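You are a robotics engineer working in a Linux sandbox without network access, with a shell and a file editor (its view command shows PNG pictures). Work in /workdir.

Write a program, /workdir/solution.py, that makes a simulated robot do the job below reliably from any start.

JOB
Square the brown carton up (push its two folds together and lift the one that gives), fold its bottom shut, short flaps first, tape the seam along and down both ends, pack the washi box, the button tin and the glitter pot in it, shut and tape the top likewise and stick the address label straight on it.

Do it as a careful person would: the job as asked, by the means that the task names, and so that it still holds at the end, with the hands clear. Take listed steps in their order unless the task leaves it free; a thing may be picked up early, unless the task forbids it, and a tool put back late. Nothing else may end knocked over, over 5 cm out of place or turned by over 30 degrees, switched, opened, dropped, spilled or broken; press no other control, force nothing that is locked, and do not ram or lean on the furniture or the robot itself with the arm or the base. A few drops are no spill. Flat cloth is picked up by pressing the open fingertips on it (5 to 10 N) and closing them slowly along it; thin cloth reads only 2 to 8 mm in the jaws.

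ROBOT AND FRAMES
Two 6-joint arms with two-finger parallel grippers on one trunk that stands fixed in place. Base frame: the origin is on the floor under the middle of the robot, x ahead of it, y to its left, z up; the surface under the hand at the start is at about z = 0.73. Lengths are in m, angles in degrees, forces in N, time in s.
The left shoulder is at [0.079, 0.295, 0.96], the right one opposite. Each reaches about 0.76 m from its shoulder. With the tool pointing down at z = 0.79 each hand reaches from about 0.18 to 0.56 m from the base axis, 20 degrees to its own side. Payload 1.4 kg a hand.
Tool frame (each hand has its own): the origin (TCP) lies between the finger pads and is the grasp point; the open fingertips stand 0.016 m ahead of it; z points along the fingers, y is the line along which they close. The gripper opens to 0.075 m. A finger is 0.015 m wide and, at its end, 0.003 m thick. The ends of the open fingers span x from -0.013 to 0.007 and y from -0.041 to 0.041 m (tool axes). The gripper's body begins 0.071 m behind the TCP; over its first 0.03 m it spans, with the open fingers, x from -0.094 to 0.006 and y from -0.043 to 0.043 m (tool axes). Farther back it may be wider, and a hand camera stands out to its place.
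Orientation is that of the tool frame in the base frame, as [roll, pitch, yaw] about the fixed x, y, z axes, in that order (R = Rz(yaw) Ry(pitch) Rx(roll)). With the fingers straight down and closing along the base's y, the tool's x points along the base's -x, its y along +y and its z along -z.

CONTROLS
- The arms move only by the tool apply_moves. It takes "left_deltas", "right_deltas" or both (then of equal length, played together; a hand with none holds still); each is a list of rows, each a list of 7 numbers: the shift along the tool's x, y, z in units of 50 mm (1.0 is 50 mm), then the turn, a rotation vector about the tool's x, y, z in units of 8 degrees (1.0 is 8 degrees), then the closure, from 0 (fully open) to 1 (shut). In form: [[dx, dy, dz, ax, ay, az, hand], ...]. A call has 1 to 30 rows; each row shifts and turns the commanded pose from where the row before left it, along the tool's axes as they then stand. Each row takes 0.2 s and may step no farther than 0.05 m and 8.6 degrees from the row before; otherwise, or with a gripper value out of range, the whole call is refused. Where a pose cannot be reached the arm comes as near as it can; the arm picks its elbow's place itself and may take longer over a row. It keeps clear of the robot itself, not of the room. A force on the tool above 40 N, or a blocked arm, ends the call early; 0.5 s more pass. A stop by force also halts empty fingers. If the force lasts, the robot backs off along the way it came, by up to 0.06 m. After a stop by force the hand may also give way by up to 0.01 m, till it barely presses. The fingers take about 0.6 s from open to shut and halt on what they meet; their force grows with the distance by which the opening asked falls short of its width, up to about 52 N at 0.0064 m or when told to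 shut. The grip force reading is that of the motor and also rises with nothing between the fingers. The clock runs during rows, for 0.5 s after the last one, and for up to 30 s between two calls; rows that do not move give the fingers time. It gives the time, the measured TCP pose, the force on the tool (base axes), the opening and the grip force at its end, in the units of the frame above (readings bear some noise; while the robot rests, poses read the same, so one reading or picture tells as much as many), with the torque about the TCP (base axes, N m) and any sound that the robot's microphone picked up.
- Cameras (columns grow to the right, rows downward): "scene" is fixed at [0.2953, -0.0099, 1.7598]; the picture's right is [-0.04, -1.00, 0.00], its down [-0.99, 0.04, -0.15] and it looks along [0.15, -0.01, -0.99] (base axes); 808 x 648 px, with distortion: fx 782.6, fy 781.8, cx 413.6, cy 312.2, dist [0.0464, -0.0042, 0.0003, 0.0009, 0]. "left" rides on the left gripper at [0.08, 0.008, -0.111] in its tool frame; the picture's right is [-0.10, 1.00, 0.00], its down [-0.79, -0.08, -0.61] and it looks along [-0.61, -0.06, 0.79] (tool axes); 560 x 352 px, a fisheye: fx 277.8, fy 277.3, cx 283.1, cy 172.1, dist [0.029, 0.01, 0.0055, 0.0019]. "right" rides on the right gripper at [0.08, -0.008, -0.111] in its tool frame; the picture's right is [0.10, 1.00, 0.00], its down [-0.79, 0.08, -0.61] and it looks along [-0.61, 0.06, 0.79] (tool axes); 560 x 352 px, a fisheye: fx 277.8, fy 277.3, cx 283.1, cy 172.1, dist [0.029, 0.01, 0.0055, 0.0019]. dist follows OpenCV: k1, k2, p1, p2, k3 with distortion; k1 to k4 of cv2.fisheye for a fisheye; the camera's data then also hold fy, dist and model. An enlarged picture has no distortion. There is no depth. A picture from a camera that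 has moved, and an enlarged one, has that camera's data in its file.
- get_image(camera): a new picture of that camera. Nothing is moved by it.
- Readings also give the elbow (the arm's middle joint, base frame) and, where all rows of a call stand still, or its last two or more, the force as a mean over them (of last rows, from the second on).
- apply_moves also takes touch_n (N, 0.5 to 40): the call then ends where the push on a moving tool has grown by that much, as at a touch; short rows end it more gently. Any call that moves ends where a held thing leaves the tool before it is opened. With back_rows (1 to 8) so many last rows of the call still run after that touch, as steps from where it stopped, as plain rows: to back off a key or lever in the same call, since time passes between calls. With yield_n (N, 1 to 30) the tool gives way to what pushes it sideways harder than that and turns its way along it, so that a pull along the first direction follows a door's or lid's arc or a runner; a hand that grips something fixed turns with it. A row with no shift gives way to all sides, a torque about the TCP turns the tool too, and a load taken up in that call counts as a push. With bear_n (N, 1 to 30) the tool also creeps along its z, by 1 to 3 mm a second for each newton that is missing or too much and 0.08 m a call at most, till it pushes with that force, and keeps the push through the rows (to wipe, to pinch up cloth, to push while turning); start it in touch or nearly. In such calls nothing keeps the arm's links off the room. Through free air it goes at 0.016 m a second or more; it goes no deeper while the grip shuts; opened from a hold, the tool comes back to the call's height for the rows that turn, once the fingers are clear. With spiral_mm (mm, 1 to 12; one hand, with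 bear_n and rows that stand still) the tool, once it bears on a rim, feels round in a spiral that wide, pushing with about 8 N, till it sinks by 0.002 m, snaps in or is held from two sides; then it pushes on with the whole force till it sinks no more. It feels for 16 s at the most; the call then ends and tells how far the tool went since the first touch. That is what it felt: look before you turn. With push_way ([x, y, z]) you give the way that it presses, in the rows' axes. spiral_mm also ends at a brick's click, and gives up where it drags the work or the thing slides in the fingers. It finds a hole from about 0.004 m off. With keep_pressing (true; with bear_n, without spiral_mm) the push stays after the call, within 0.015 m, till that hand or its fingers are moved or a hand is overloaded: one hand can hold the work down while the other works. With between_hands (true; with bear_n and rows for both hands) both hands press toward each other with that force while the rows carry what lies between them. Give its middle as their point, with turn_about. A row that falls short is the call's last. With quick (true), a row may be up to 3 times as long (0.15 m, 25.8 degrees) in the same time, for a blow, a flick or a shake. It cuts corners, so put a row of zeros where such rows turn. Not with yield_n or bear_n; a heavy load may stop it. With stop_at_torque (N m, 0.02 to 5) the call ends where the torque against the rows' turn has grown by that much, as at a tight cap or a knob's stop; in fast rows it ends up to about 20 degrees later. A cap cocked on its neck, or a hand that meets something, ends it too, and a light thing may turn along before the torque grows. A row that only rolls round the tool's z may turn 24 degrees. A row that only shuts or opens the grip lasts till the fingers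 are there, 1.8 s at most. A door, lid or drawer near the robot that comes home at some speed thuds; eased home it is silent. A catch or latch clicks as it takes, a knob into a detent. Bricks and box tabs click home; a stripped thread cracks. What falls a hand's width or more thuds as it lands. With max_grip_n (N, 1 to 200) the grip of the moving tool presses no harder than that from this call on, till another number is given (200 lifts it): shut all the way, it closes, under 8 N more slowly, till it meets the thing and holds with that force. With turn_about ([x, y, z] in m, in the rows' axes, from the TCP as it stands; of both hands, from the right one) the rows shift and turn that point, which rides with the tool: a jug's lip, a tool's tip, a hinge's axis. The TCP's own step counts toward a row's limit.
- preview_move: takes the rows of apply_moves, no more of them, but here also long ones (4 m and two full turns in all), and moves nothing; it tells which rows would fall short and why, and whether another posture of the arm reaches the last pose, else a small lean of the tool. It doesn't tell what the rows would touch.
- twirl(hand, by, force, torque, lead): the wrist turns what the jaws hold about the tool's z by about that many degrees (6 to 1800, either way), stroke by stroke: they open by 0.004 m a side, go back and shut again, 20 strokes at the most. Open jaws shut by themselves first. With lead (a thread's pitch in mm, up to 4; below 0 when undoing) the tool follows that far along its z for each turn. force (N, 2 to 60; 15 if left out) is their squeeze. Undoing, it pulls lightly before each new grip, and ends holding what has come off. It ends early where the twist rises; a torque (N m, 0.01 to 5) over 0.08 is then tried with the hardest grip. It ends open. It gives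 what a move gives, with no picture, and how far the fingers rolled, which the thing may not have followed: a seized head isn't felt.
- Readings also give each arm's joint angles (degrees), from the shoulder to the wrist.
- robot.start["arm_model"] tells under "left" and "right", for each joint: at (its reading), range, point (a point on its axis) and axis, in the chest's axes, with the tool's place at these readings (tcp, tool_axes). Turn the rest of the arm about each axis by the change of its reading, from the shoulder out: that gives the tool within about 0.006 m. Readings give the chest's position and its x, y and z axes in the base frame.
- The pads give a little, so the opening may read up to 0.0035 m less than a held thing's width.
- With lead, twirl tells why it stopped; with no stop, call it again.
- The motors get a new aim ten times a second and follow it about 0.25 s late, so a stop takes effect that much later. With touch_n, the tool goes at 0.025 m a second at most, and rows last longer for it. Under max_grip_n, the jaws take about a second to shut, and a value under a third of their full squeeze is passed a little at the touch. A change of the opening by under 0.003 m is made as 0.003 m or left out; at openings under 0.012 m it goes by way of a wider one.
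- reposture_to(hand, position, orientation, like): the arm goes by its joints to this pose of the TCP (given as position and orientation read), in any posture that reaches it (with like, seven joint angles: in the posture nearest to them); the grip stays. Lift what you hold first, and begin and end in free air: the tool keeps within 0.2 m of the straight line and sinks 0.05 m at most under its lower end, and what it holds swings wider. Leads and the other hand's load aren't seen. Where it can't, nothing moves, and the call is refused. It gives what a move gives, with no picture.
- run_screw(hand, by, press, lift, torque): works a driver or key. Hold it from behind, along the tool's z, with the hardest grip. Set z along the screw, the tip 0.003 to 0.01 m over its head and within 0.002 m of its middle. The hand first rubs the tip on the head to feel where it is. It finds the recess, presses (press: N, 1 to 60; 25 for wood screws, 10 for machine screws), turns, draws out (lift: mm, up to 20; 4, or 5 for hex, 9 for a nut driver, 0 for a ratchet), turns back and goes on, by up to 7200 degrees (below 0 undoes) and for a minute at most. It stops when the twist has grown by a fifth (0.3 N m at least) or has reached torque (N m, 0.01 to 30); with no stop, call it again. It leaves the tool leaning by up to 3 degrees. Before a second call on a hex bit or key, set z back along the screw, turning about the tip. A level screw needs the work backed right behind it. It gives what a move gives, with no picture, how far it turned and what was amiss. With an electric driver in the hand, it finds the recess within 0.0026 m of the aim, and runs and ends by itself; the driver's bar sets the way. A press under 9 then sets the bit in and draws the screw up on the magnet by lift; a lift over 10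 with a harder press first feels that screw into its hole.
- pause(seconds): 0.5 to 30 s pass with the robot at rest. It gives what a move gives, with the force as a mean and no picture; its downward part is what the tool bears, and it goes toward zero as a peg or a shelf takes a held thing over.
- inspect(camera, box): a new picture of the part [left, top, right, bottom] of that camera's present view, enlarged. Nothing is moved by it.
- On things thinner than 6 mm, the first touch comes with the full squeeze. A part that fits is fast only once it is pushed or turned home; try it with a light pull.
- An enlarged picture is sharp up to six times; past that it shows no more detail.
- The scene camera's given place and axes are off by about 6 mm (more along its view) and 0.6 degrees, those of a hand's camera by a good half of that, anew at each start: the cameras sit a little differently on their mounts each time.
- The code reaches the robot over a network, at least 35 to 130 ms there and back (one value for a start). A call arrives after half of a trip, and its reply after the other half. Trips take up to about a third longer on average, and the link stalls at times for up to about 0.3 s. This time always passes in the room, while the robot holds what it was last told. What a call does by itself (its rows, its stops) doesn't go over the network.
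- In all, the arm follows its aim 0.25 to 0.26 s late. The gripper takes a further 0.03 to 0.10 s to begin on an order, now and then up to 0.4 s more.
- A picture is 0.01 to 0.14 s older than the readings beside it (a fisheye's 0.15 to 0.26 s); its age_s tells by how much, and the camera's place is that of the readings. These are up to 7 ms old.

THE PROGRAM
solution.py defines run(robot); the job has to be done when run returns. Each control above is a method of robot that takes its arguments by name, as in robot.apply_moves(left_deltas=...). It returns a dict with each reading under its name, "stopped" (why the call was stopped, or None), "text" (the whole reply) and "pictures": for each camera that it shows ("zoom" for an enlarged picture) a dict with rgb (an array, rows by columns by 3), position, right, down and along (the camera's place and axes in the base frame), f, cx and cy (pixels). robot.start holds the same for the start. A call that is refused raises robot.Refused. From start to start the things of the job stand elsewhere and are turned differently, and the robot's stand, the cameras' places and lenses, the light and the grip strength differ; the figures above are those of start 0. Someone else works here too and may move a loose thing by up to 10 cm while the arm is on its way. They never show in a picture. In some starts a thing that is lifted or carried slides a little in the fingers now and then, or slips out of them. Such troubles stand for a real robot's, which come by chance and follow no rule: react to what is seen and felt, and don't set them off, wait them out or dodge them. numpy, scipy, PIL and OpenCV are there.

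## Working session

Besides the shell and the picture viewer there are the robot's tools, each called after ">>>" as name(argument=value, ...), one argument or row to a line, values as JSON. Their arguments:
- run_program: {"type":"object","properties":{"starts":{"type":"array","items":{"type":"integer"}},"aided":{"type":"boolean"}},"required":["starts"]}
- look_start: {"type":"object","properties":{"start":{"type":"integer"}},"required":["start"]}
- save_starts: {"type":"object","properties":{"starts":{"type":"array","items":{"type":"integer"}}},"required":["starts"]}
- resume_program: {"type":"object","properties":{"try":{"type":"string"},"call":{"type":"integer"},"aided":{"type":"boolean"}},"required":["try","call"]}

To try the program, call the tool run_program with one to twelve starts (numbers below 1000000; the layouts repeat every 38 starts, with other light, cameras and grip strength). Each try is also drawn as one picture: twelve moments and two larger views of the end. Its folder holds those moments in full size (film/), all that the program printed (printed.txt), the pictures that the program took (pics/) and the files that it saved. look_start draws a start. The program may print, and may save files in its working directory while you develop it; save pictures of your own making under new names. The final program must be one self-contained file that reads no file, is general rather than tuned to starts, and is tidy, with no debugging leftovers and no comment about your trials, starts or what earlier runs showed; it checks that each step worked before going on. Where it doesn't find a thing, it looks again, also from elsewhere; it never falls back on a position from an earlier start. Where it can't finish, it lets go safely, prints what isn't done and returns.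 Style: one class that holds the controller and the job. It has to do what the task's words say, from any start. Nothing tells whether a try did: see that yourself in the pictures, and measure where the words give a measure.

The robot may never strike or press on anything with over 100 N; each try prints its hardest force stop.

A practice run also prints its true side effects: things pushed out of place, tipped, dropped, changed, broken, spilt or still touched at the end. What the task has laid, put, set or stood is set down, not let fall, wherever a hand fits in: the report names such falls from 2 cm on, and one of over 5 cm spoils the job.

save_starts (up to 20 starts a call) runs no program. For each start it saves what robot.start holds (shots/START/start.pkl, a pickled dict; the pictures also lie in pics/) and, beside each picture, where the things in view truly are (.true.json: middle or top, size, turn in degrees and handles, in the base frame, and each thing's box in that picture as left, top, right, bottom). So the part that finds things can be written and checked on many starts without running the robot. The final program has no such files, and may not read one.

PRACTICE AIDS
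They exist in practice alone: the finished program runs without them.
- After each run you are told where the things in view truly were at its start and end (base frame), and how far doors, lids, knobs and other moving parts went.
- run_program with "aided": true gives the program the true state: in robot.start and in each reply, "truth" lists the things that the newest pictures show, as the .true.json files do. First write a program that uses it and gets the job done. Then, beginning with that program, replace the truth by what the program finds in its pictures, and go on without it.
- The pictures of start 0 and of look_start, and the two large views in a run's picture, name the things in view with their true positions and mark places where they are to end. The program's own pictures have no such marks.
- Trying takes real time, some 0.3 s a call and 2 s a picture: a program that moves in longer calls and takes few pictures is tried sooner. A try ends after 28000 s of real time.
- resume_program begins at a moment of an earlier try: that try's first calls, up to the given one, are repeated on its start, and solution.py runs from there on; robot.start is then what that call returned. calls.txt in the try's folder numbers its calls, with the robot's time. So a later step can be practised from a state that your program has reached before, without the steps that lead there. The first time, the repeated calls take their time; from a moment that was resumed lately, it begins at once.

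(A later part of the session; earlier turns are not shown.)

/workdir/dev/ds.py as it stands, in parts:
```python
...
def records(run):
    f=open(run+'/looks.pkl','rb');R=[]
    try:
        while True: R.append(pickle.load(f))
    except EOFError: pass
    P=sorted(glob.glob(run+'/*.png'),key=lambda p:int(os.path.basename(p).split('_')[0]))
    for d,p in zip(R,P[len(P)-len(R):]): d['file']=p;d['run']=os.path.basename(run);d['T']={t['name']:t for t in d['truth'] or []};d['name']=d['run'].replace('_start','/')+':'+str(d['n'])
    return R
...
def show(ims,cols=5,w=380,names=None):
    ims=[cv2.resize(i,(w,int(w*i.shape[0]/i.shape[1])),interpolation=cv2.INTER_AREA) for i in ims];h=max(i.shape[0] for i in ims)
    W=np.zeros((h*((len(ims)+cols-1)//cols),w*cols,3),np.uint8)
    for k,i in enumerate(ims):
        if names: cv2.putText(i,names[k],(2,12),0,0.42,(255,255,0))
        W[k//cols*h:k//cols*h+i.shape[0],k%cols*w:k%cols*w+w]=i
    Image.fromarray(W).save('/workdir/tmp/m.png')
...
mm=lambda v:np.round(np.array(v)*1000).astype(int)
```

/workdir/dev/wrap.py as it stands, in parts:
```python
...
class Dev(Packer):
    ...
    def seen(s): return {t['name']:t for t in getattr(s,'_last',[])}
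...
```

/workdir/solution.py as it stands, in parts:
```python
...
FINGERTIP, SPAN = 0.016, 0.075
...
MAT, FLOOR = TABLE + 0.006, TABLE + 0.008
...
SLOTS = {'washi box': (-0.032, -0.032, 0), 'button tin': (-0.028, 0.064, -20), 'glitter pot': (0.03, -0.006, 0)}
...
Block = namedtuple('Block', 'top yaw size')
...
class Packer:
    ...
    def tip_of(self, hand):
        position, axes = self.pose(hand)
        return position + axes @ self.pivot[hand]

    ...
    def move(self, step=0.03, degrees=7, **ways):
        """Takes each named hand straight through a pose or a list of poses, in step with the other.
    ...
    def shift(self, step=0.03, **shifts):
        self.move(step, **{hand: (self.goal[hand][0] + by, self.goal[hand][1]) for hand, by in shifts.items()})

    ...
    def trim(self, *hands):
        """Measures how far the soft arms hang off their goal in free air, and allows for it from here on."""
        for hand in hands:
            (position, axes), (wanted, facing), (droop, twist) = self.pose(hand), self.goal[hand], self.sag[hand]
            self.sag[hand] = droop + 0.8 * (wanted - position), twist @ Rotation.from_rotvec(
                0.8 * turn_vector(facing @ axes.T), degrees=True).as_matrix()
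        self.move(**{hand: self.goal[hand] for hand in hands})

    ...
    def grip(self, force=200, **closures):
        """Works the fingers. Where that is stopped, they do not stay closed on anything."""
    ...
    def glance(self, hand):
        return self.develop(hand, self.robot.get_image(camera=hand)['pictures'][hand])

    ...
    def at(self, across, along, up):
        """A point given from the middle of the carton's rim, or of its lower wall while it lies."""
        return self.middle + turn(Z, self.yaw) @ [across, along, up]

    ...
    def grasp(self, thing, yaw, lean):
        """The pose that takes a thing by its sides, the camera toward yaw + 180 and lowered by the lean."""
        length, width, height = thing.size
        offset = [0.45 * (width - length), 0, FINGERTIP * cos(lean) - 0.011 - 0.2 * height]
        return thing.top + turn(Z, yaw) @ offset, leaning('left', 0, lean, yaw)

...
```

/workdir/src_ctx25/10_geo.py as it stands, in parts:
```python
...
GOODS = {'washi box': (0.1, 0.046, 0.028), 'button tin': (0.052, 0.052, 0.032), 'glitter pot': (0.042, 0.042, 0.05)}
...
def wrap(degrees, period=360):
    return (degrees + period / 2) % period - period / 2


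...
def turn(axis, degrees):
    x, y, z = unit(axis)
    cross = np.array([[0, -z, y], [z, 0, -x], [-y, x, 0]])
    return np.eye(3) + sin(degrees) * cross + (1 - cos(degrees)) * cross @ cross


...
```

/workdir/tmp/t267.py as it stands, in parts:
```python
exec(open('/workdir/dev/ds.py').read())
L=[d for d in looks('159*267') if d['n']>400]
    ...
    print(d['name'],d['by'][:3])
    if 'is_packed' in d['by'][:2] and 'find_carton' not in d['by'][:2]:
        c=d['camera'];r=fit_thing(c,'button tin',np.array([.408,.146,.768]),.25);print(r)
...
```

View /workdir/tmp/m.png

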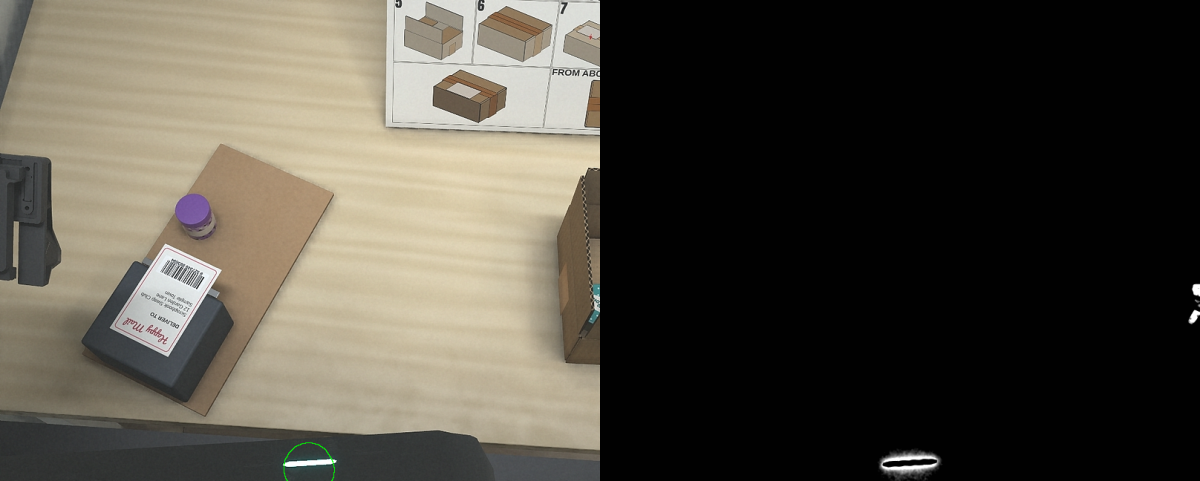

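```bash
cd /workdir && for s in 255 262 265 266 268 269 271 272 273 274; do echo "== $s"; dev/sm 159_start$s "^ (trouble|taped False|packed .* False|recover|draw|LABEL)|stopped|out of|leant" 130 | tr '\n' ';' | cut -c1-900; echo; done
```

```text
== 255
 recover; packed glitter pot False; draw near washi box [706 143 764] -73;568 1013 fold_near:mo l [308 -197 911] e [1 -1 2] [0 1 1] F [-1 1 2] o 0 m 42 the right forearm leant on something, up to 14 N:;568 1013 fold_near:mo r [471 -148 820] e [9 4 15] [2 -2 -1] F [-3 0 13] o 0 m 41 the right forearm leant on something, up to 14 N:;569 1016 fold_near:mo l [382 -180 869] e [-8 -7 4] [-2 3 0] F [-9 5 2] o 0 m 50 the right forearm leant on something, up to 15 N:;569 1016 fold_near:mo r [476 -149 817] e [13 4 12] [2 -3 -1] F [2 0 9] o 0 m 40 the right forearm leant on something, up to 15 N:;570 1018 fold_near:mo r [485 -199 946] e [2 2 -1] [1 0 -1] F [-1 0 -2] o 0 m 4 the right forearm leant on something, up to 9 N:; LABEL (([20, -5]), (1.8)) 0.65 true [23 -5 5] 1.2 0; LABEL (([11, 7]), (2.3)) 0.65 true [14 7 5] 2.2 0; LABEL (([5, 6]), (2.1)) 0.65 true [7 7 5] 2.2 0;750 1346 lay_label:gr l [3

== 262
 30 42 grip_gun:gr r [456 -629 740] e [4 -5 2] [-1 -1 0] F [5 -4 3] o 22 m 63 stopped in row 1 (right hand): the force on the tool; trouble moving the tape gun stopped in row 1 (right hand): the force on the tool passed its limit ; recover;287 538 skim:mo r [585 -391 876] e [66 -62 92] [71 47 -65] F [0 -1 0] o 0 m 39 stopped in row 9 (right hand): the held thing left ; trouble taping stopped in row 9 (right hand): the held thing left the tool; the comma; recover; taped False [0.03] 0; recover; packed glitter pot False; draw near washi box [610 131 764] -94; LABEL None 0.0 true [-17 485 -24] 63.6 0; LABEL None 0.0 true [-105 499 -24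] 73.1 0; LABEL None 0.0 true [-105 499 -24] 73.1 0; LABEL None 0.94 true [-105 499 -24] 73.1 0; LABEL None 0.0 true [-105 499 -24] 73.1 0; LABEL (([12, -1]), (0.5)) 0.69 true [20 6 7] -1.1 5; LABEL (([3, -2]), (-1.0)) 0.66 true [11 5 5] -2.1 2; LABEL (([-58, -

== 265
512 973 fold_near:mo l [262 -140 911] e [0 -3 3] [0 1 1] F [-1 -1 1] o 0 m 40 the right forearm leant on something, up to 15 N:;512 973 fold_near:mo r [426 -86 820] e [9 5 15] [2 -2 0] F [-3 0 11] o 0 m 38 the right forearm leant on something, up to 15 N:;513 977 fold_near:mo l [332 -119 871] e [-13 -8 7] [-2 3 0] F [-9 4 4] o 0 m 50 the right forearm leant on something, up to 14 N:;513 977 fold_near:mo r [429 -85 819] e [12 6 14] [3 -3 0] F [0 0 9] o 0 m 38 the right forearm leant on something, up to 14 N:;514 978 fold_near:mo r [441 -136 948] e [3 3 1] [1 1 -1] F [0 1 -1] o 0 m 19 the right forearm leant on something, up to 12 N:; LABEL (([13, -3]), (-1.0)) 0.81 true [18 -4 6] 0.8 4; LABEL (([4, 1]), (-0.6)) 0.82 true [10 0 7] 0.8 5; LABEL (([-57, -41]), (1.4)) 0.94 true [-51 -36 -5] 0.9 0;

== 266
 taped False [1.0, 0.12, 0.22] 0;578 1066 fold_near:mo l [302 -114 896] e [1 -2 2] [0 1 1] F [0 -1 3] o 0 m 50 the right forearm leant on something, up to 13 N:;578 1066 fold_near:mo r [468 -78 820] e [10 5 15] [2 -2 0] F [-4 1 11] o 0 m 34 the right forearm leant on something, up to 13 N:;579 1069 fold_near:mo l [377 -94 853] e [-9 -4 4] [-1 3 0] F [-10 5 4] o 0 m 59 the right forearm leant on something, up to 13 N:;579 1069 fold_near:mo r [472 -77 819] e [13 6 14] [3 -4 0] F [1 2 8] o 0 m 35 the right forearm leant on something, up to 13 N:;580 1071 fold_near:mo r [480 -129 945] e [3 3 -2] [1 0 -1] F [1 0 -2] o 0 m 18 the right forearm leant on something, up to 13 N:; LABEL (([-16, 2]), (2.0)) 0.69 true [-10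 -1 7] 2.9 5; LABEL (([1, 1]), (-0.1)) 0.65 true [6 -3 10] 1.9 12; LABEL (([-61, -37]), (-0.8)) 0.9 true [-57 -38 -5] -0.3 0;

== 268
513 960 fold_near:mo l [330 -136 906] e [0 0 2] [0 1 1] F [-1 0 2] o 0 m 50 the right forearm leant on something, up to 13 N:;513 960 fold_near:mo r [496 -94 820] e [10 6 15] [2 -1 0] F [-4 1 10] o 0 m 39 the right forearm leant on something, up to 13 N:;514 963 fold_near:mo l [405 -117 865] e [-8 -3 5] [-1 2 0] F [-9 5 4] o 0 m 55 the right forearm leant on something, up to 14 N:;514 963 fold_near:mo r [500 -93 819] e [14 7 14] [2 -3 0] F [-4 1 9] o 0 m 39 the right forearm leant on something, up to 14 N:;515 965 fold_near:mo r [511 -144 949] e [7 5 2] [1 -1 0] F [-6 0 0] o 0 m 9 the right forearm leant on something, up to 12 N:; LABEL (([1, -1]), (-2.9)) 0.69 true [5 2 5] -2.3 2; LABEL (([-2, -2]), (-1.2)) 0.67 true [2 1 5] -0.3 0; LABEL (([-63, -36]), (-1.5)) 0.92 true [-59 -31 -5] -0.7 0;

== 269
 draw near washi box [682 246 764] -48; recover; packed washi box False;556 1085 fold_near:mo l [328 -175 907] e [0 -2 2] [0 0 1] F [-1 0 2] o 0 m 46 the right forearm leant on something, up to 10 N:;556 1085 fold_near:mo r [491 -129 819] e [7 5 14] [2 -1 -1] F [-5 0 12] o 0 m 40 the right forearm leant on something, up to 10 N:;557 1088 fold_near:mo l [402 -157 868] e [-9 -7 7] [-2 2 0] F [-10 6 3] o 0 m 48 the right forearm leant on something, up to 10 N:;557 1088 fold_near:mo r [492 -128 819] e [8 6 14] [3 -1 -1] F [-5 0 8] o 0 m 39 the right forearm leant on something, up to 10 N:;558 1090 fold_near:mo r [508 -178 950] e [4 4 3] [1 0 -1] F [-6 2 -1] o 0 m 4 the right forearm leant on something, up to 7 N:; taped False [0.32] 0; taped False [0.0] 0; LABEL (([0, 1]), (-4.7)) 0.73 true [3 -7 6] -4.1 1; LABEL (([-1, -1]), (-1.1)) 0.73 true [2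 -8 6] -0.1 1; LABEL (([-68, -25]), (-3.7)) 0.

== 271
450 830 fold_near:mo l [291 -149 897] e [-1 -3 2] [0 1 1] F [0 0 2] o 0 m 44 the right forearm leant on something, up to 17 N:;450 830 fold_near:mo r [458 -107 822] e [11 6 17] [2 -3 0] F [-6 0 13] o 0 m 41 the right forearm leant on something, up to 17 N:;451 833 fold_near:mo l [367 -128 856] e [-8 -6 4] [-1 2 1] F [-9 4 4] o 0 m 53 the right forearm leant on something, up to 15 N:;451 833 fold_near:mo r [461 -105 821] e [14 7 16] [3 -3 -1] F [-3 2 13] o 0 m 42 the right forearm leant on something, up to 15 N:;452 835 fold_near:mo r [469 -157 945] e [2 4 -2] [1 1 -1] F [1 0 -2] o 0 m 13 the right forearm leant on something, up to 14 N:; LABEL (([-16, -1]), (-1.2)) 0.69 true [-14 0 6] 0.0 4; LABEL (([-2, 1]), (-0.4)) 0.66 true [0 2 8] 1.0 6; LABEL (([-69, -29]), (0.1)) 0.88 true [-68 -26 -5] 0.3 0;

== 272
 LABEL None 0.0 true [26 500 -24] 36.5 0; LABEL None 0.0 true [-76 605 -24] 34.7 0; LABEL None 0.9 true [-76 605 -24] 34.7 0; LABEL None 0.88 true [-76 605 -24] 34.7 0; LABEL None 0.0 true [-76 605 -24] 34.7 0; LABEL None 0.91 true [-31 543 -24] 43.5 0; LABEL None 0.66 true [-57 575 -24] 51.3 0; LABEL None 0.0 true [-57 575 -24] 51.3 0; LABEL None 0.61 true [-57 575 -24] 51.3 0; LABEL None 0.0 true [-57 575 -24] 51.3 0; LABEL (([-1, -2]), (-2.8)) 0.59 true [6 2 8] -2.2 8; LABEL (([3, -4]), (-1.7)) 0.59 true [10 1 7] -0.2 6; LABEL (([1, -4]), (-1.2)) 0.89 true [7 -1 -5] -0.8 0;

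== 273
501 949 fold_near:mo l [309 -187 897] e [0 -1 0] [0 1 1] F [-1 0 2] o 0 m 42 the right forearm leant on something, up to 20 N:;501 949 fold_near:mo r [478 -143 826] e [14 6 21] [3 -3 0] F [-5 2 16] o 0 m 38 the right forearm leant on something, up to 20 N:;502 952 fold_near:mo l [388 -169 859] e [-4 -9 6] [-2 1 1] F [-8 5 4] o 0 m 51 the right forearm leant on something, up to 18 N:;502 952 fold_near:mo r [482 -142 823] e [18 7 18] [3 -4 -1] F [-4 3 15] o 0 m 38 the right forearm leant on something, up to 18 N:;503 954 fold_near:mo r [490 -192 946] e [5 5 -1] [1 -1 -3] F [0 0 -1] o 0 m 6 the right forearm leant on something, up to 17 N:; LABEL (([-5, 5]), (2.2)) 0.79 true [-2 6 7] 1.6 4; LABEL (([-6, 4]), (0.5)) 0.74 true [-2 4 6] -0.4 2; LABEL (([2, -2]), (0.0)) 0.77 true [6 -2 7] -0.4 4; LABEL (([-41, 59]), (1.0)) 0.86 true [-40 56 -5] 0.5 0;

== 274
523 954 fold_near:mo l [328 -124 897] e [0 -2 1] [0 1 1] F [0 0 2] o 0 m 51 the right forearm leant on something, up to 12 N:;523 954 fold_near:mo r [490 -84 822] e [6 6 17] [2 -1 0] F [-5 -1 10] o 0 m 37 the right forearm leant on something, up to 12 N:;524 957 fold_near:mo l [403 -106 858] e [-9 -7 6] [-1 3 0] F [-10 4 3] o 0 m 57 the right forearm leant on something, up to 12 N:;524 957 fold_near:mo r [493 -82 821] e [9 8 16] [2 -2 -1] F [0 2 10] o 0 m 37 the right forearm leant on something, up to 12 N:;525 959 fold_near:mo r [509 -133 952] e [5 5 5] [1 0 -1] F [-4 2 1] o 0 m 11 the right forearm leant on something, up to 11 N:; LABEL (([3, -11]), (-2.1)) 0.77 true [4 -7 6] -0.3 3; LABEL (([-3, -1]), (-0.8)) 0.67 true [-1 2 5] -0.3 0; LABEL (([-58, -50]), (-0.2)) 0.86 true [-56 -45 -5] 0.1 0;
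```

```bash
cd /workdir && dev/sm 159_start270 "^ (trouble|taped|packed|recover|draw|LABEL|gun [^f]|gun fli|gun None)|stopped|out of|leant" 150; cat dev/wrap.py | head -120
```

```text
176 208 catch_fol:sh r [383 -492 737] e [-4 -17 11] [-2 1 0] F [0 0 15] o 40 m 42 stopped in row 2 (right hand): the force on the tool passed its limi
 trouble squaring the carton stopped in row 2 (right hand): the force on the tool passed its limit 
 recover
366 544 skim:mo r [617 -450 872] e [99 -77 88] [83 51 -76] F [0 -1 -1] o 0 m 36 stopped in row 6 (right hand): the held thing left the tool; the comma
 trouble taping stopped in row 6 (right hand): the held thing left the tool; the comma
 recover
 taped False [] 0
 taped True [1.0, 1.0, 0.86] 0
 taped True [1.0, 1.0, 1.0] 0
 packed button tin True
 packed glitter pot True
 draw near washi box [673 51 764] 78
 packed washi box True
777 1278 fold_near:mo l [332 -179 893] e [0 -2 1] [0 0 1] F [-1 -1 1] o 0 m 42 the right forearm leant on something, up to 20 N:
777 1278 fold_near:mo r [495 -129 827] e [10 6 22] [3 -1 -1] F [-5 1 18] o 0 m 33 the right forearm leant on something, up to 20 N:
778 1282 fold_near:mo l [407 -159 859] e [-6 -11 11] [-3 2 0] F [-9 5 6] o 0 m 50 the right forearm leant on something, up to 21 N:
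778 1282 fold_near:mo r [501 -128 826] e [17 7 21] [3 -4 -1] F [-3 2 16] o 0 m 32 the right forearm leant on something, up to 21 N:
779 1284 fold_near:mo r [511 -179 948] e [4 3 1] [1 0 -1] F [-7 2 0] o 0 m 4 the right forearm leant on something, up to 21 N:
805 1341 fold_near:mo l [340 -163 894] e [1 -3 2] [0 0 1] F [0 0 1] o 0 m 53 the right forearm leant on something, up to 20 N:
805 1341 fold_near:mo r [512 -139 825] e [14 4 20] [2 -3 -1] F [-4 0 14] o 0 m 41 the right forearm leant on something, up to 20 N:
806 1345 fold_near:mo l [419 -153 857] e [-6 -9 9] [-2 2 0] F [-11 5 3] o 0 m 37 the right forearm leant on something, up to 18 N:
806 1345 fold_near:mo r [516 -138 824] e [18 5 19] [2 -4 -1] F [0 2 14] o 0 m 41 the right forearm leant on something, up to 18 N:
807 1346 fold_near:mo r [519 -190 949] e [5 3 2] [1 0 -1] F [-7 1 1] o 0 m 7 the right forearm leant on something, up to 18 N:
 trouble taping the roller did not get over the edge
 recover
 taped False [] 0
 taped False [] 0
 taped True [1.0, 1.0, 0.56] 12
 taped False [0.06] 12
 taped False [0.06] 12
 taped False [0.13] 24
 taped True [1.0, 1.0, 1.0] 0
 LABEL (([12, 11]), (-2.7)) 0.65 true [10 16 10] -2.6 24
 LABEL (([5, -1]), (-0.4)) 0.66 true [3 3 9] -0.6 23
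 LABEL (([-68, -9]), (-0.9)) 0.82 true [-68 -15 -4] -1.9 0

# ---------------------------------------------------------------- dev
import pickle, glob, copy
np.set_printoptions(precision=3,suppress=True,linewidth=220)
Gun.__reduce__=Block.__reduce__=lambda g:(tuple,(list(g),))
class Proxy:
    def __init__(s,robot,dev): s._r=robot;s._d=dev;s.start=robot.start;s.Refused=robot.Refused
    def __getattr__(s,k):
        f=getattr(s._r,k)
        def call(**kw):
            r=f(**kw);s._d.n+=1;s._d.after(k,kw,r);s._d.save();return r
        return call
SKIP={'robot','now','f','sf','n','start'}
class Dev(Packer):
    aided=True
    def __init__(s,robot,run=None,call=0,old=False):
        s.n=call;ME[:]=[s];s._lf=open('looks.pkl','wb');s.f=open('log.txt','w');s.sf=open('state.pkl','wb');s.truth={};s.watch=True
        for t in robot.start.get('truth',[]): s.truth[t['name']]=t
        Packer.__init__(s,Proxy(robot,s))
        if run:
            f=open(glob.glob(f'/workdir/runs/{run}/state.pkl')[0],'rb');now=s.truth
            if 1:
                try:
                    while True:
                        n,d,r=pickle.load(f)
                        if n==call: s.__dict__.update(d);st=r
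                except EOFError: pass
            if hasattr(s,'things'): s.things={n:Block(*q) for n,q in s.things.items()}
            for k in('gun','gun_rest','gun_home'):
                g=getattr(s,k,None)
                if g: setattr(s,k,gun_at(*g[0][:2],*g[1:]))
            s.truth.update(now if type(robot).__name__!='Fake' else {})
            if type(robot).__name__=='Fake': robot.set(s.aim);s.now=dict(robot.r)
    def save(s):
        pickle.dump((s.n,{k:({n:tuple(q) for n,q in v.items()} if k=='things' else v) for k,v in s.__dict__.items() if k not in SKIP and not k.startswith('_') and not callable(v)},{k:v for k,v in s.now.items() if k not in('pictures','text','truth','arm_model')}),s.sf);s.sf.flush()
    def log(s,*a): print(*a,file=s.f,flush=True)
    def after(s,name,kw,r):
        for t in r.get('truth',[]): s.truth[t['name']]=t
        s._last=r.get('truth',[])
        if name in('get_image','inspect') and not s.fake(): s.note(name,kw,r)
        if name=='reposture_to': return s.log(f'{s.n:3d} {name}',r['text'][:150].replace('\n',' '))
        if name!='apply_moves': return s.log(f'{s.n:3d} {name}',*[v for v in kw.values()])
        import sys
        f=sys._getframe(2)
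        while f.f_code.co_name in('play','move','swing','shift','grip','trim','through','lift'): last=f.f_code.co_name;f=f.f_back
        s.now=r
        for h in HANDS:
            if h+'_deltas' not in kw: continue
            p,R=s.pose(h);t=p+R@s.pivot[h];a=s.goal[h]
            s.log(f"{s.n:3d} {r['clock']:.0f} {f.f_code.co_name[:9]}:{last[:2]} {h[0]}",np.round(t*1000).astype(int),'e',np.round((t-a[0]-a[1]@s.pivot[h])*1000).astype(int),np.round(turn_vector(R@a[1].T)).astype(int),'F',np.round(r[h+'_contact_force']).astype(int),'o',round(r[h+'_opening']*1000),'m',round(margin(h,*s.aim[h])),r['stopped'] or '',*[f'{k[:70]}:{str(v)[:90]}' for k,v in r.items() if k not in('stopped','text','clock','truth','pictures','arm_model') and not k.startswith(('left_','right_','chest')) and 'allow' not in k and 'so far' not in k])
        if s.watch and 'truth' in r: s.angles()
    def angles(s):
        T=s.truth;n=lambda k:round(T.get('brown carton '+k,{}).get('now',-999));t=T.get('brown carton',{})
        line=' '.join(map(str,['      wall',n('left wall'),'B',[n(k+' bottom flap') for k in('left','right','front','back')],'T',[n(k+' top flap') for k in('left','right','front','back')],T.get('brown carton inside',{}).get('top'),t.get('yaw'),t.get('tilt')])).replace(', ',',')
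        if line!=getattr(s,'_line',''): s.log(line);s._line=line
    def fake(s): return type(s.robot._r).__name__=='Fake'
    def note(s,name,kw,r):
        import sys
        f=sys._getframe(2);names=[]
        while f and len(names)<6: names.append(f.f_code.co_name);f=f.f_back
        names=[n for n in names if n not in('look','glance','call','after','<lambda>','views','search')]
        pickle.dump(dict(n=s.n,by=names,cam=kw.get('camera'),kind=name,truth=r.get('truth'),all=copy.deepcopy(s.truth),pose={h:s.pose(h) for h in HANDS},opening={h:s.now[h+'_opening'] for h in HANDS},
            **{k:getattr(s,k,None) for k in('middle','yaw','place','gun','level','flaps','hold','wood','eye_error','label')},things={n:tuple(q) for n,q in s.things.items()}),s._lf);s._lf.flush()
    def true_rim(s,z):
        c=[];T={t['name']:t for t in s._last};ref=s.truth['brown carton inside']['top'] if 'brown carton inside' in T else None
        if 'brown carton inside' in T: t=T['brown carton inside'];c=[(np.array(t['top']),t['yaw'])]
        W={n:np.array(t['centre']) for n,t in T.items() if n=='brown carton' or n.startswith('brown') and(n.endswith('wall') or n.endswith('flap'))}
        if ref is None: ref=np.mean(list(W.values()),0)
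        for n,t in T.items():
            if n=='brown carton': yaw=t['yaw'];d=0.0817*turn(Z,yaw)@Y
            elif n.startswith('brown') and n.endswith('wall'):
                v=np.array(t['centre'])-t['pivot'];yaw=np.degrees(np.arctan2(v[1],v[0]));d=turn(Z,yaw)@Y*(0.0817 if 'back' in n else 0.1117);yaw+=0 if 'back' in n else 90
            else: continue
            c.append((min((np.array(t['centre'])+k*d for k in(1,-1)),key=lambda p:np.linalg.norm((p-ref)[:2])),yaw))
        if not c:
            for n,t in T.items():
                if n.endswith('flap') and('front' in n or 'back' in n) and t['pivot'][2]>z-0.02:
                    v=np.array(t['centre'])-t['pivot'];d=unit(v*[1,1,0]);c.append((np.array(t['pivot'])+0.0817*d,np.degrees(np.arctan2(d[1],d[0]))+90))
        y0=c[0][1];return np.r_[np.mean([p for p,_ in c],0)[:2],z],wrap(y0+np.mean([wrap(y-y0,180) for _,y in c])+90,180)
    def seen(s): return {t['name']:t for t in getattr(s,'_last',[])}
    def find_carton(s,*levels):
        if s.fake():
            s.park();c=s.look();first=not hasattr(s,'level');s.level=levels[-1] if levels else s.level;t=s.truth.get('brown carton',{'centre':[.45,-.1],'yaw':-90})
            if s.level==LYING: s.middle,s.yaw=(np.r_[t['centre'][:2],TABLE],t['yaw']+90) if not hasattr(s,'_slid') else (s._slid,0)
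            else: s.middle=np.r_[(s.place if levels==(LYING,UPENDED) else s.things['carton'].top)[:2],s.level]
            s.shear=90;s.flaps=np.array([60,60,60,60.]) if hasattr(s,'_folded') else np.array([60,60,0,0.])*hasattr(s,'_short');s.things['carton']=carton_block(s.middle,s.yaw,s.shear,s.flaps);return c
        c=Packer.find_carton(s,*levels);T=s.seen();e=''
        try:
            if s.level==LYING: t=T['brown carton'];m,y=np.array(t['centre']),t['yaw']+90
            else: m,y=s.true_rim(s.level)
            e=f'err {mm(s.middle-m)[:2]} {wrap(s.yaw-y,180):.1f}'
        except Exception: pass
        s.log('      carton',{LYING:'L',UPENDED:'B',UPRIGHT:'T'}[s.level],mm(s.middle)[:2],round(s.yaw),round(s.shear),s.flaps.astype(int),e);s.angles();return c
    def slide_flat(s,p): Packer.slide_flat(s,p);s._slid=p
    def fold_near_flap_first(s): Packer.fold_near_flap_first(s);s._folded=1
    def turn_over(s,*a): Packer.turn_over(s,*a);s.__dict__.pop('_folded',0);s.__dict__.pop('_short',0)
    def fold_flaps(s): Packer.fold_flaps(s);setattr(s,'_short' if abs(s.yaw)<45 else '_folded',1)
    def slide(s,place,by):
        a=Packer.slide(s,place,by)
        if s.fake(): s.yaw=wrap(s.yaw+a,180)
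        return a
    def calibrate(s):
        Packer.calibrate(s);s.log('      eye',mm(s.eye_error),'edge',s.edge)
        if s.fake(): s.eye_error*=0
    def roll_up_end(s):
        try: return Packer.roll_up_end(s)
        except InterruptedError:
            if s.fake(): return -0.125
            raise
    def insist(s,what,step,*a):
        def st():
            try: step()
            except InterruptedError as e: s.log('      trouble',what,str(e)[:70]);raise
        Packer.insist(s,what,st,*a)
    def half_taped(s):
        COVER.clear();r=Packer.half_taped(s) or s.fake();s.log('      taped',r,COVER,mm(s.track));return r
    def find_label(s):
        if s.fake(): t=s.truth['address label'];s.search=lambda *a:(np.r_[t['centre'][:2],LABEL_HEIGHT],t['yaw'])
        Packer.find_label(s);t=s.seen().get('address label');s.log('      label',mm(s.label[0])[:2],round(s.label[1]),Q,*(('err',mm(s.label[0]-t['centre']),round(wrap(s.label[1]-t['yaw']),1)) if t else ()))
    def find_thing(s,n):
```

```bash
cd /workdir && export OMP_NUM_THREADS=1 && cat > tmp/pk.py <<'E'
exec(open('/workdir/dev/ds.py').read())
for run in sorted(glob.glob('/workdir/data/15[289]*')):
    out=[];prev=None
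    for d in records(run):
        T=d['T']
        if 'take' in d['by'][:2] and 'put_in' in d['by']: prev=d['middle'],d['yaw']
        if 'peek' in d['by'][:1] and 'is_packed' in d['by'] and 'brown carton inside' in T and prev:
            t=T['brown carton inside'];F=turn(Z,wrap(t['yaw']+90,180));c=np.array(t['top'])
            last=' '.join(f"{n[0]}{mm((T[n]['centre']-c)@F)[:2]}"+('TIP' if T[n].get('tilt',0)>15 else '') for n in GOODS if n in T and np.linalg.norm((T[n]['centre']-c)[:2])<.12)
            out.append(f"s{mm(d['middle']-prev[0])[0]} "+last)
    print(run[-12:],' | '.join(o if k>=len(out)-2 else o.split(' ')[0] for k,o in enumerate(out)).replace('  ',' '))
E
python3 tmp/pk.py; for s in 256 258 260; do dev/sm 158_start$s "LABEL" | tr '\n' ';'; echo; done
```

```text
152_start242 s-8 | s-6 w[-24 -25] b[-20 56] | s4 w[-24 -25] b[-22 56] g[37 5]
152_start243 
152_start244 s-13 | s-11 w[-23 -25] b[-25 83] | s1 w[-23 -25] b[-26 82] g[28 -3]
152_start245 s-11 | s-11 w[-20 -26] b[-26 71] | s4 w[-20 -26] b[-25 71] g[25 -6]
152_start246 s-9 | s-9 w[ 1 -19] b[-22 65] | s1 w[ -1 -19] b[-23 65] g[52 11]TIP
152_start247 s-10 | s-10 w[-27 -26] b[-26 50] | s3 w[-27 -26] b[-27 51] g[ 27 -10]
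152_start248 s-9 | s-6 w[-27 -32] b[-22 57] | s4 w[-27 -32] b[-23 56] g[26 -7]
152_start249 s-2 | s-2 w[-29 -20] b[-24 66] | s7 w[-31 -19] b[-27 66] g[24 -3]
152_start250 s-6 | s-6 w[-10 -22] b[-23 58] | s4 w[-13 -21] b[-25 58] g[30 -3]
152_start251 s8 | s-4 b[-20 69] g[45 2] | s-6 w[-24 -28] b[-20 67] g[44 2]
152_start252 s-5 | s6 b[-26 54] g[27 -8] | s-6 w[-29 -30] b[-24 54] g[ 45 -10]
152_start253 s-5 | s-2 w[ -9 -17] b[-27 63] | s4 w[-10 -18] b[-28 63] g[52 -2]TIP
158_start254 s-6 | s-7 w[-20 -34] b[-22 70] | s6 w[-23 -34] b[-22 71] g[36 -6]
158_start255 
158_start256 s-12 | s19 b[ 1 65] g[19 2] | s1 w[-24 -29] b[ 1 64] g[36 3]
158_start257 s-7 | s-3 | s-3 w[-30 -15] b[-29 62] | s10 w[-32 -15] b[-30 62] g[21 8]TIP
158_start258 s-10 | s1 b[-27 71] g[26 -2] | s-9 w[ -6 -18] b[-25 72] g[37 0]
158_start259 s-10 | s-9 w[-25 -18] b[-27 74] | s6 w[-26 -18] b[-27 75] g[26 -3]
158_start260 s-4 | s-6 w[-24 -25] b[-23 74] | s6 w[-24 -25] b[-24 74] g[32 1]
158_start261 s-8 | s2 b[-25 58] g[28 -1] | s-6 w[-27 -24] b[-24 58] g[38 0]
158_start262 s-7 | s5 b[-27 63] g[28 -3] | s-7 w[-26 -26] b[-26 63] g[39 -1]
158_start263 s-7 | s2 b[-25 70] g[27 -2] | s-9 w[-29 -16] b[-24 71] g[36 -1]
158_start264 s-8 | s-3 w[-17 -24] b[-28 54] | s3 w[-17 -24] b[-28 54] g[52 -3]TIP
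158_start265 
159_start255 s-9 | s4 b[-23 62] g[34 -1] | s-6 w[-24 -27] b[-22 63] g[37 0]
159_start262 s-9 | s4 b[-26 53] g[27 1] | s-5 w[-26 -26] b[-25 54] g[37 6]
159_start265 s-6 | s-11 w[-23 -31] b[-25 71] | s6 w[-24 -32] b[-25 71] g[30 -9]
159_start266 s-10 | s-9 w[-25 -18] b[-24 58] | s2 w[-25 -18] b[-25 58] g[29 9]
159_start267 s-7 w[-19 -24]
159_start268 s-4 | s-5 w[-26 -26] b[-25 57] | s6 w[-27 -25] b[-25 57] g[31 -4]
159_start269 s-7 | s4 b[-22 71] g[34 7] | s-7 w[-25 -17] b[-19 71] g[37 7]
159_start270 s-3 | s11 b[-27 66] g[28 4] | s-5 w[-28 -21] b[-27 67] g[39 6]
159_start271 s-9 | s-11 w[-24 -24] b[-27 79] | s5 w[-25 -24] b[-28 80] g[27 -2]
159_start272 s-4 | s-5 w[-27 -22] b[-23 58]TIP | s6 w[-28 -23] b[-22 55] g[28 -6]
159_start273 s-9 | s-11 w[-20 -25] b[-25 69] | s4 w[-21 -26] b[-26 70] g[28 -5]
159_start274 s-6 | s-3 w[ 1 -21] b[-26 56]TIP | s5 w[ 1 -21] b[-26 56] g[53 12]TIP
 LABEL (([2, 6]), (-4.4)) 0.75 true [3 10 6] -4.0 2; LABEL (([5, -4]), (-0.8)) 0.75 true [6 0 6] -1.0 1; LABEL (([5, -4]), (-0.6)) 0.72 true [5 0 6] -1.0 0; LABEL (([-68, -10]), (-4.7)) 0.95 true [-68 -8 -5] -5.2 0;
 LABEL (([-10, -8]), (-8.4)) 0.68 true [-7 -8 6] -7.4 0; LABEL (([-3, -3]), (-1.7)) 0.67 true [0 -4 6] -0.4 0; LABEL (([-81, -12]), (-7.0)) 0.91 true [-77 -10 -5] -6.6 0;
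 LABEL None 0.0 true [100 278 -24] -0.7 0; LABEL None -0.99 true [100 277 -24] -0.9 0; LABEL None 0.61 true [100 277 -24] -0.9 0; LABEL None 0.81 true [100 277 -24] -0.9 0; LABEL None 0.7 true [100 277 -24] -0.9 0; LABEL (([0, 2]), (-6.8)) 0.47 true [-4 -9 18] 0.1 24; LABEL (([-5, 2]), (1.3)) 0.51 true [-6 -9 16] 6.1 21; LABEL (([-10, 9]), (5.4)) 0.87 true [-9 1 -5] 5.3 0;
```

```bash
cd /workdir && export OMP_NUM_THREADS=1 && cat > tmp/pk2.py <<'E'
exec(open('/workdir/dev/ds.py').read())
ims=[];names=[]
for r in ('159_start274','152_start246','152_start253','158_start257','158_start264','159_start272'):
    run='/workdir/data/'+r
    for d in records(run):
        T=d['T']
        if 'peek' in d['by'][:1] and 'is_packed' in d['by'] and 'brown carton inside' in T:
            t=T['brown carton inside'];y=wrap(t['yaw']+90,180);F=turn(Z,y);c=np.array(t['top'])
            print(d['name'],' '.join(f"{n[0]}{mm((T[n]['centre']-c)@F)} y{wrap(T[n]['yaw']-y-90,180):.0f} t{T[n].get('tilt',0)}" for n in GOODS if n in T and np.linalg.norm((T[n]['centre']-c)[:2])<.12))
            if r in('159_start274','152_start246','158_start264'): ims.append(np.array(Image.open(d['file']))[:260,120:440,:3].copy());names.append(d['name'])
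show(ims,3,400,names)
E
python3 tmp/pk2.py; grep -n "put_in" runs/159_start274/log.txt | head -1
```

```text
159/274:387 w[  0 -19  14] y1 t5
159/274:444 w[  1 -21  13] y3 t4 b[-26  56  26] y87 t30
159/274:500 w[  1 -21  13] y3 t4 b[-26  56  15] y86 t0 g[53 12 16] y-4 t89
152/246:414 w[  0 -19  14] y2 t4
152/246:470 w[  1 -19  13] y1 t3 b[-22  65  16] y25 t0
152/246:525 w[ -1 -19  13] y3 t3 b[-23  65  15] y25 t0 g[52 11 16] y56 t89
152/253:490 w[-11 -17  14] y-3 t4
152/253:561 w[ -9 -17  13] y-3 t4 b[-27  63  16] y52 t1
152/253:616 w[-10 -18  13] y-3 t3 b[-28  63  16] y52 t0 g[52 -2 16] y6 t89
158/257:515 w[-31 -15  14] y1 t0
158/257:594 w[-30 -15  14] y2 t0 b[-29  62  16] y62 t0
158/257:621 w[-30 -15  14] y2 t0 b[-29  62  16] y62 t0
158/257:842 w[-32 -15  14] y1 t0 b[-30  62  16] y61 t0 g[21  8 16] y-15 t89
158/264:500 w[-18 -23  14] y0 t5
158/264:589 w[-17 -24  13] y1 t4 b[-28  54  15] y-61 t0
158/264:644 w[-17 -24  13] y1 t4 b[-28  54  15] y-61 t0 g[52 -3 16] y-5 t89
159/272:372 w[-28 -23  13] y0 t4
159/272:434 w[-27 -22  13] y0 t4 b[-23  58  26] y78 t29
159/272:490 w[-28 -23  13] y-1 t3 b[-22  55  15] y78 t0 g[28 -6 21] y46 t0
590:372 661 put_in:tr r [ 455 -333  938] e [ 0 -1 -2] [0 0 0] F [ 6 -2  1] o 45 m 12 
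```

```bash
cd /workdir && dev/lg2 159_start274 366 387 | grep -v "^wall"; echo; dev/lg2 159_start268 1 2000 | grep -E "put_in|set_down" | head -11
```

```text
366 652 take:mo r [410 -115 743] e [4 2 1] [0 -1 -1] F [-1 0 2] o 74 m 48 
367 654 take:gr r [409 -115 740] e [4 1 -2] [0 -1 0] F [1 1 0] o 45 m 48 
368 656 take:sh r [413 -114 805] e [8 3 -7] [0 -1 0] F [1 0 -3] o 45 m 36 
369 658 rise:li r [420 -111 946] e [15 5 -6] [1 -2 0] F [-1 -1 -1] o 45 m 7 
370 660 travel:sw r [459 -335 958] e [4 -3 -3] [-1 0 1] F [6 -2 1] o 45 m 5 
371 660 travel:mo r [452 -334 939] e [-3 -2 -1] [0 1 0] F [7 -1 0] o 45 m 10 
372 661 put_in:tr r [455 -333 938] e [0 -1 -2] [0 0 0] F [6 -2 1] o 45 m 12 
373 663 put_in:mo r [454 -332 810] e [-1 0 2] [0 0 0] F [0 0 2] o 45 m 39 
374 664 put_in:mo r [440 -350 807] e [0 2 -2] [0 0 -1] F [5 -1 -2] o 45 m 40 
375 665 set_down:mo r [441 -352 771] e [1 0 2] [0 -1 -1] F [0 1 1] o 45 m 45 
376 666 set_down:tr r [442 -352 769] e [2 0 0] [0 -1 0] F [-4 1 0] o 45 m 46 
377 668 set_down:mo r [441 -351 749] e [1 1 1] [0 0 0] F [-1 0 3] o 45 m 46 
378 668 set_down:gr r [442 -352 748] e [2 0 0] [0 0 0] F [-3 1 3] o 58 m 46 
379 670 set_down:sh r [445 -353 797] e [5 0 -5] [0 -1 0] F [0 0 -3] o 58 m 41 
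380 672 put_in:mo r [460 -331 935] e [5 1 -4] [0 -1 1] F [-1 -1 -2] o 58 m 11 
381 676 park:sw r [15 -592 1039] e [7 3 -1] [1 -1 -1] F [0 -2 3] o 58 m 32 
382 inspect scene [259, 207, 778, 648]
carton T [466 -343] 3 90 [0 0 0 0] err [1 -2] 0.5
383 inspect scene [59, 161, 622, 639]
thing washi scene [469 -364] 0.91 err [3 -4 -8] 1 5
384 682 travel:sw r [472 -377 962] e [2 -1 -2] [1 -1 -1] F [-5 -1 -1] o 75 m 25 
385 683 travel:mo r [469 -378 946] e [-2 -2 -1] [1 1 -1] F [-1 0 2] o 75 m 26 
386 pause 0.5
387 get_image right
thing washi fishe [471 -366] 0.66 err [5 -6 0] 5
packed washi box True

344 648 set_down:mo r [402 -116 761] e [-4 1 0] [0 1 0] F [-1 0 2] o 45 m 57 
345 649 set_down:tr r [405 -115 759] e [0 1 -2] [0 0 0] F [-3 -3 1] o 45 m 57 
346 650 set_down:mo r [406 -115 739] e [1 2 -1] [0 0 0] F [0 -1 2] o 45 m 57 
347 651 set_down:gr r [408 -115 738] e [2 2 -1] [0 -1 0] F [0 0 2] o 58 m 57 
348 653 set_down:sh r [410 -113 790] e [5 4 -4] [1 -1 0] F [0 0 -2] o 58 m 57 
362 679 put_in:tr r [434 -333 938] e [1 0 -2] [0 0 0] F [5 -1 0] o 45 m 13 
363 681 put_in:mo r [434 -331 811] e [1 1 3] [0 -1 0] F [0 0 1] o 45 m 40 
364 682 put_in:mo r [421 -352 807] e [3 1 -1] [0 -1 -1] F [5 0 -2] o 45 m 42 
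365 684 set_down:mo r [421 -352 772] e [3 1 2] [0 -1 0] F [-1 0 1] o 45 m 44 
366 684 set_down:tr r [421 -352 769] e [3 0 0] [0 -1 0] F [0 0 1] o 45 m 44 
367 686 set_down:mo r [420 -351 747] e [2 1 0] [0 0 0] F [-1 0 2] o 45 m 44 
```

View /workdir/tmp/m.png

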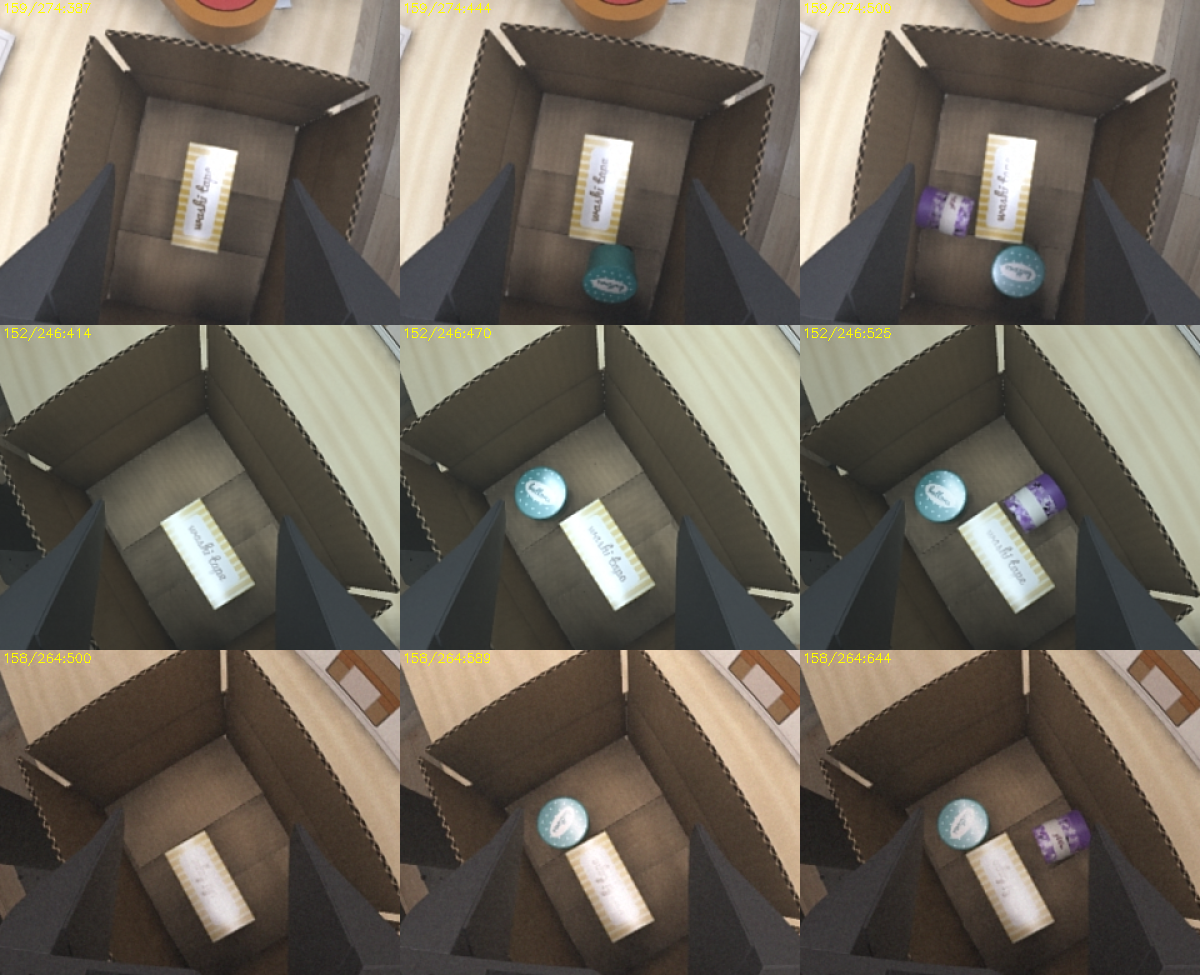

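```bash
cd /workdir && export OMP_NUM_THREADS=1 && grep -n "def resume" -A22 dev/wrap.py && cat src/[1-8]*.py dev/wrap.py - > solution.py <<'E'
def run(robot):
    b=Dev(robot,'159_start274',372)
    def say(w):
        b.glance('right');T=b.seen()
        print(w,mm(b.tip_of('right')),b.now['right_opening'],*[(n[:14],mm(T[n].get('centre',T[n].get('top'))).tolist(),T[n]['yaw'],T[n].get('tilt',0)) for n in('washi box','brown carton inside','brown carton') if n in T])
    name='washi box';across,along,lean=SLOTS[name]
    def over(across, along, up):
        spot = Block(b.at(across, along, 0) * [1, 1, 0] + (FLOOR + GOODS[name][2] + up) * Z, 0, GOODS[name])
        return b.grasp(spot, b.yaw - 90, lean)
    entry, low = (across / 2, along + 0.02), 0.087 - GOODS[name][2]
    say('top')
    b.move(0.02, right=over(*entry, low));say('entry')
    b.move(0.012, right=over(across, along, low));say('aside')
    b.move(0.015, right=over(across, along, .02));b.trim('right');say('20')
    b.move(0.006, right=over(across, along, -.002));say('down')
    b.grip(right=1-(b.now['right_opening']+.013)/SPAN);say('open')
    for k in range(4): b.shift(0.015,right=0.055/4*Z);say('up')
    b.move(0.02,right=over(*entry,.08));say('entry')
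    for u in(.1,.12,.14,.16,.19): b.move(0.02,right=over(*entry,u));say('out')
E
python3 -c "import solution"
```

```text
144:def resume(robot,cases,cls=None):
145-    """cases: {(run, call): steps(b)}; picks the one whose time agrees with the start."""
146-    def off(k): return abs(float([l for l in open(f'/workdir/runs/{k[0]}/calls.txt') if l.split()[0]==str(k[1])][0].split()[1])-robot.start['clock'])
147-    import os
148-    k=list(cases)[int(os.environ.get('K',0))] if type(robot).__name__=='Fake' else min(cases,key=off)
149-    b=(cls or Dev)(robot,*k);v=cases[k]
150-    if all(map(b.parked,HANDS)) and not b.fake(): b.adrift=set(HANDS);b.park()
151-    b.go(*(v.split() if isinstance(v,str) else v(b)))
152-mm=lambda v:np.round(np.array(v)*1000).astype(int)
153-Q=0;COVER=[];ME=[]
154-def _wrap():
155-    g=globals();f0,f1,f2,f3=fit_solids,fit_thing,fit_label,tape_cover
156-    def solids(*a): r=f0(*a);g['Q']=round(float(r[1]),2);return r
157-    def thing(c,n,near,reach,*a):
158-        s=ME[0]
159-        if s.fake(): return s.things[n]
160-        b=f1(c,n,near,reach,*a);t=s.seen().get(n);s.log('      thing',n[:6],c.get('model','scene')[:5],b and mm(b.top)[:2],Q,*(('err',b and mm(b.top-t['centre']-GOODS[n][2]/2*Z),b and n[0]=='w' and round(wrap(b.yaw-t['yaw'],180)) or '',t.get('tilt') or '') if t else ()));return b
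161-    def label(c,m,y):
162-        s=ME[0]
163-        if s.fake(): return m[0],y
164-        r=f2(c,m,y);m=m[0];t=s.seen().get('address label');s.log('      LABEL',r and (mm(r[0]-m)[:2],round(r[1]-y,1)),Q,*(('true',mm(t['centre']-m),round(wrap(t['yaw']-y,180),1),t.get('tilt')) if t else ()));return r
165-    def held(c,m,y,l,f=fit_held_carton):
166-        s=ME[0]
```

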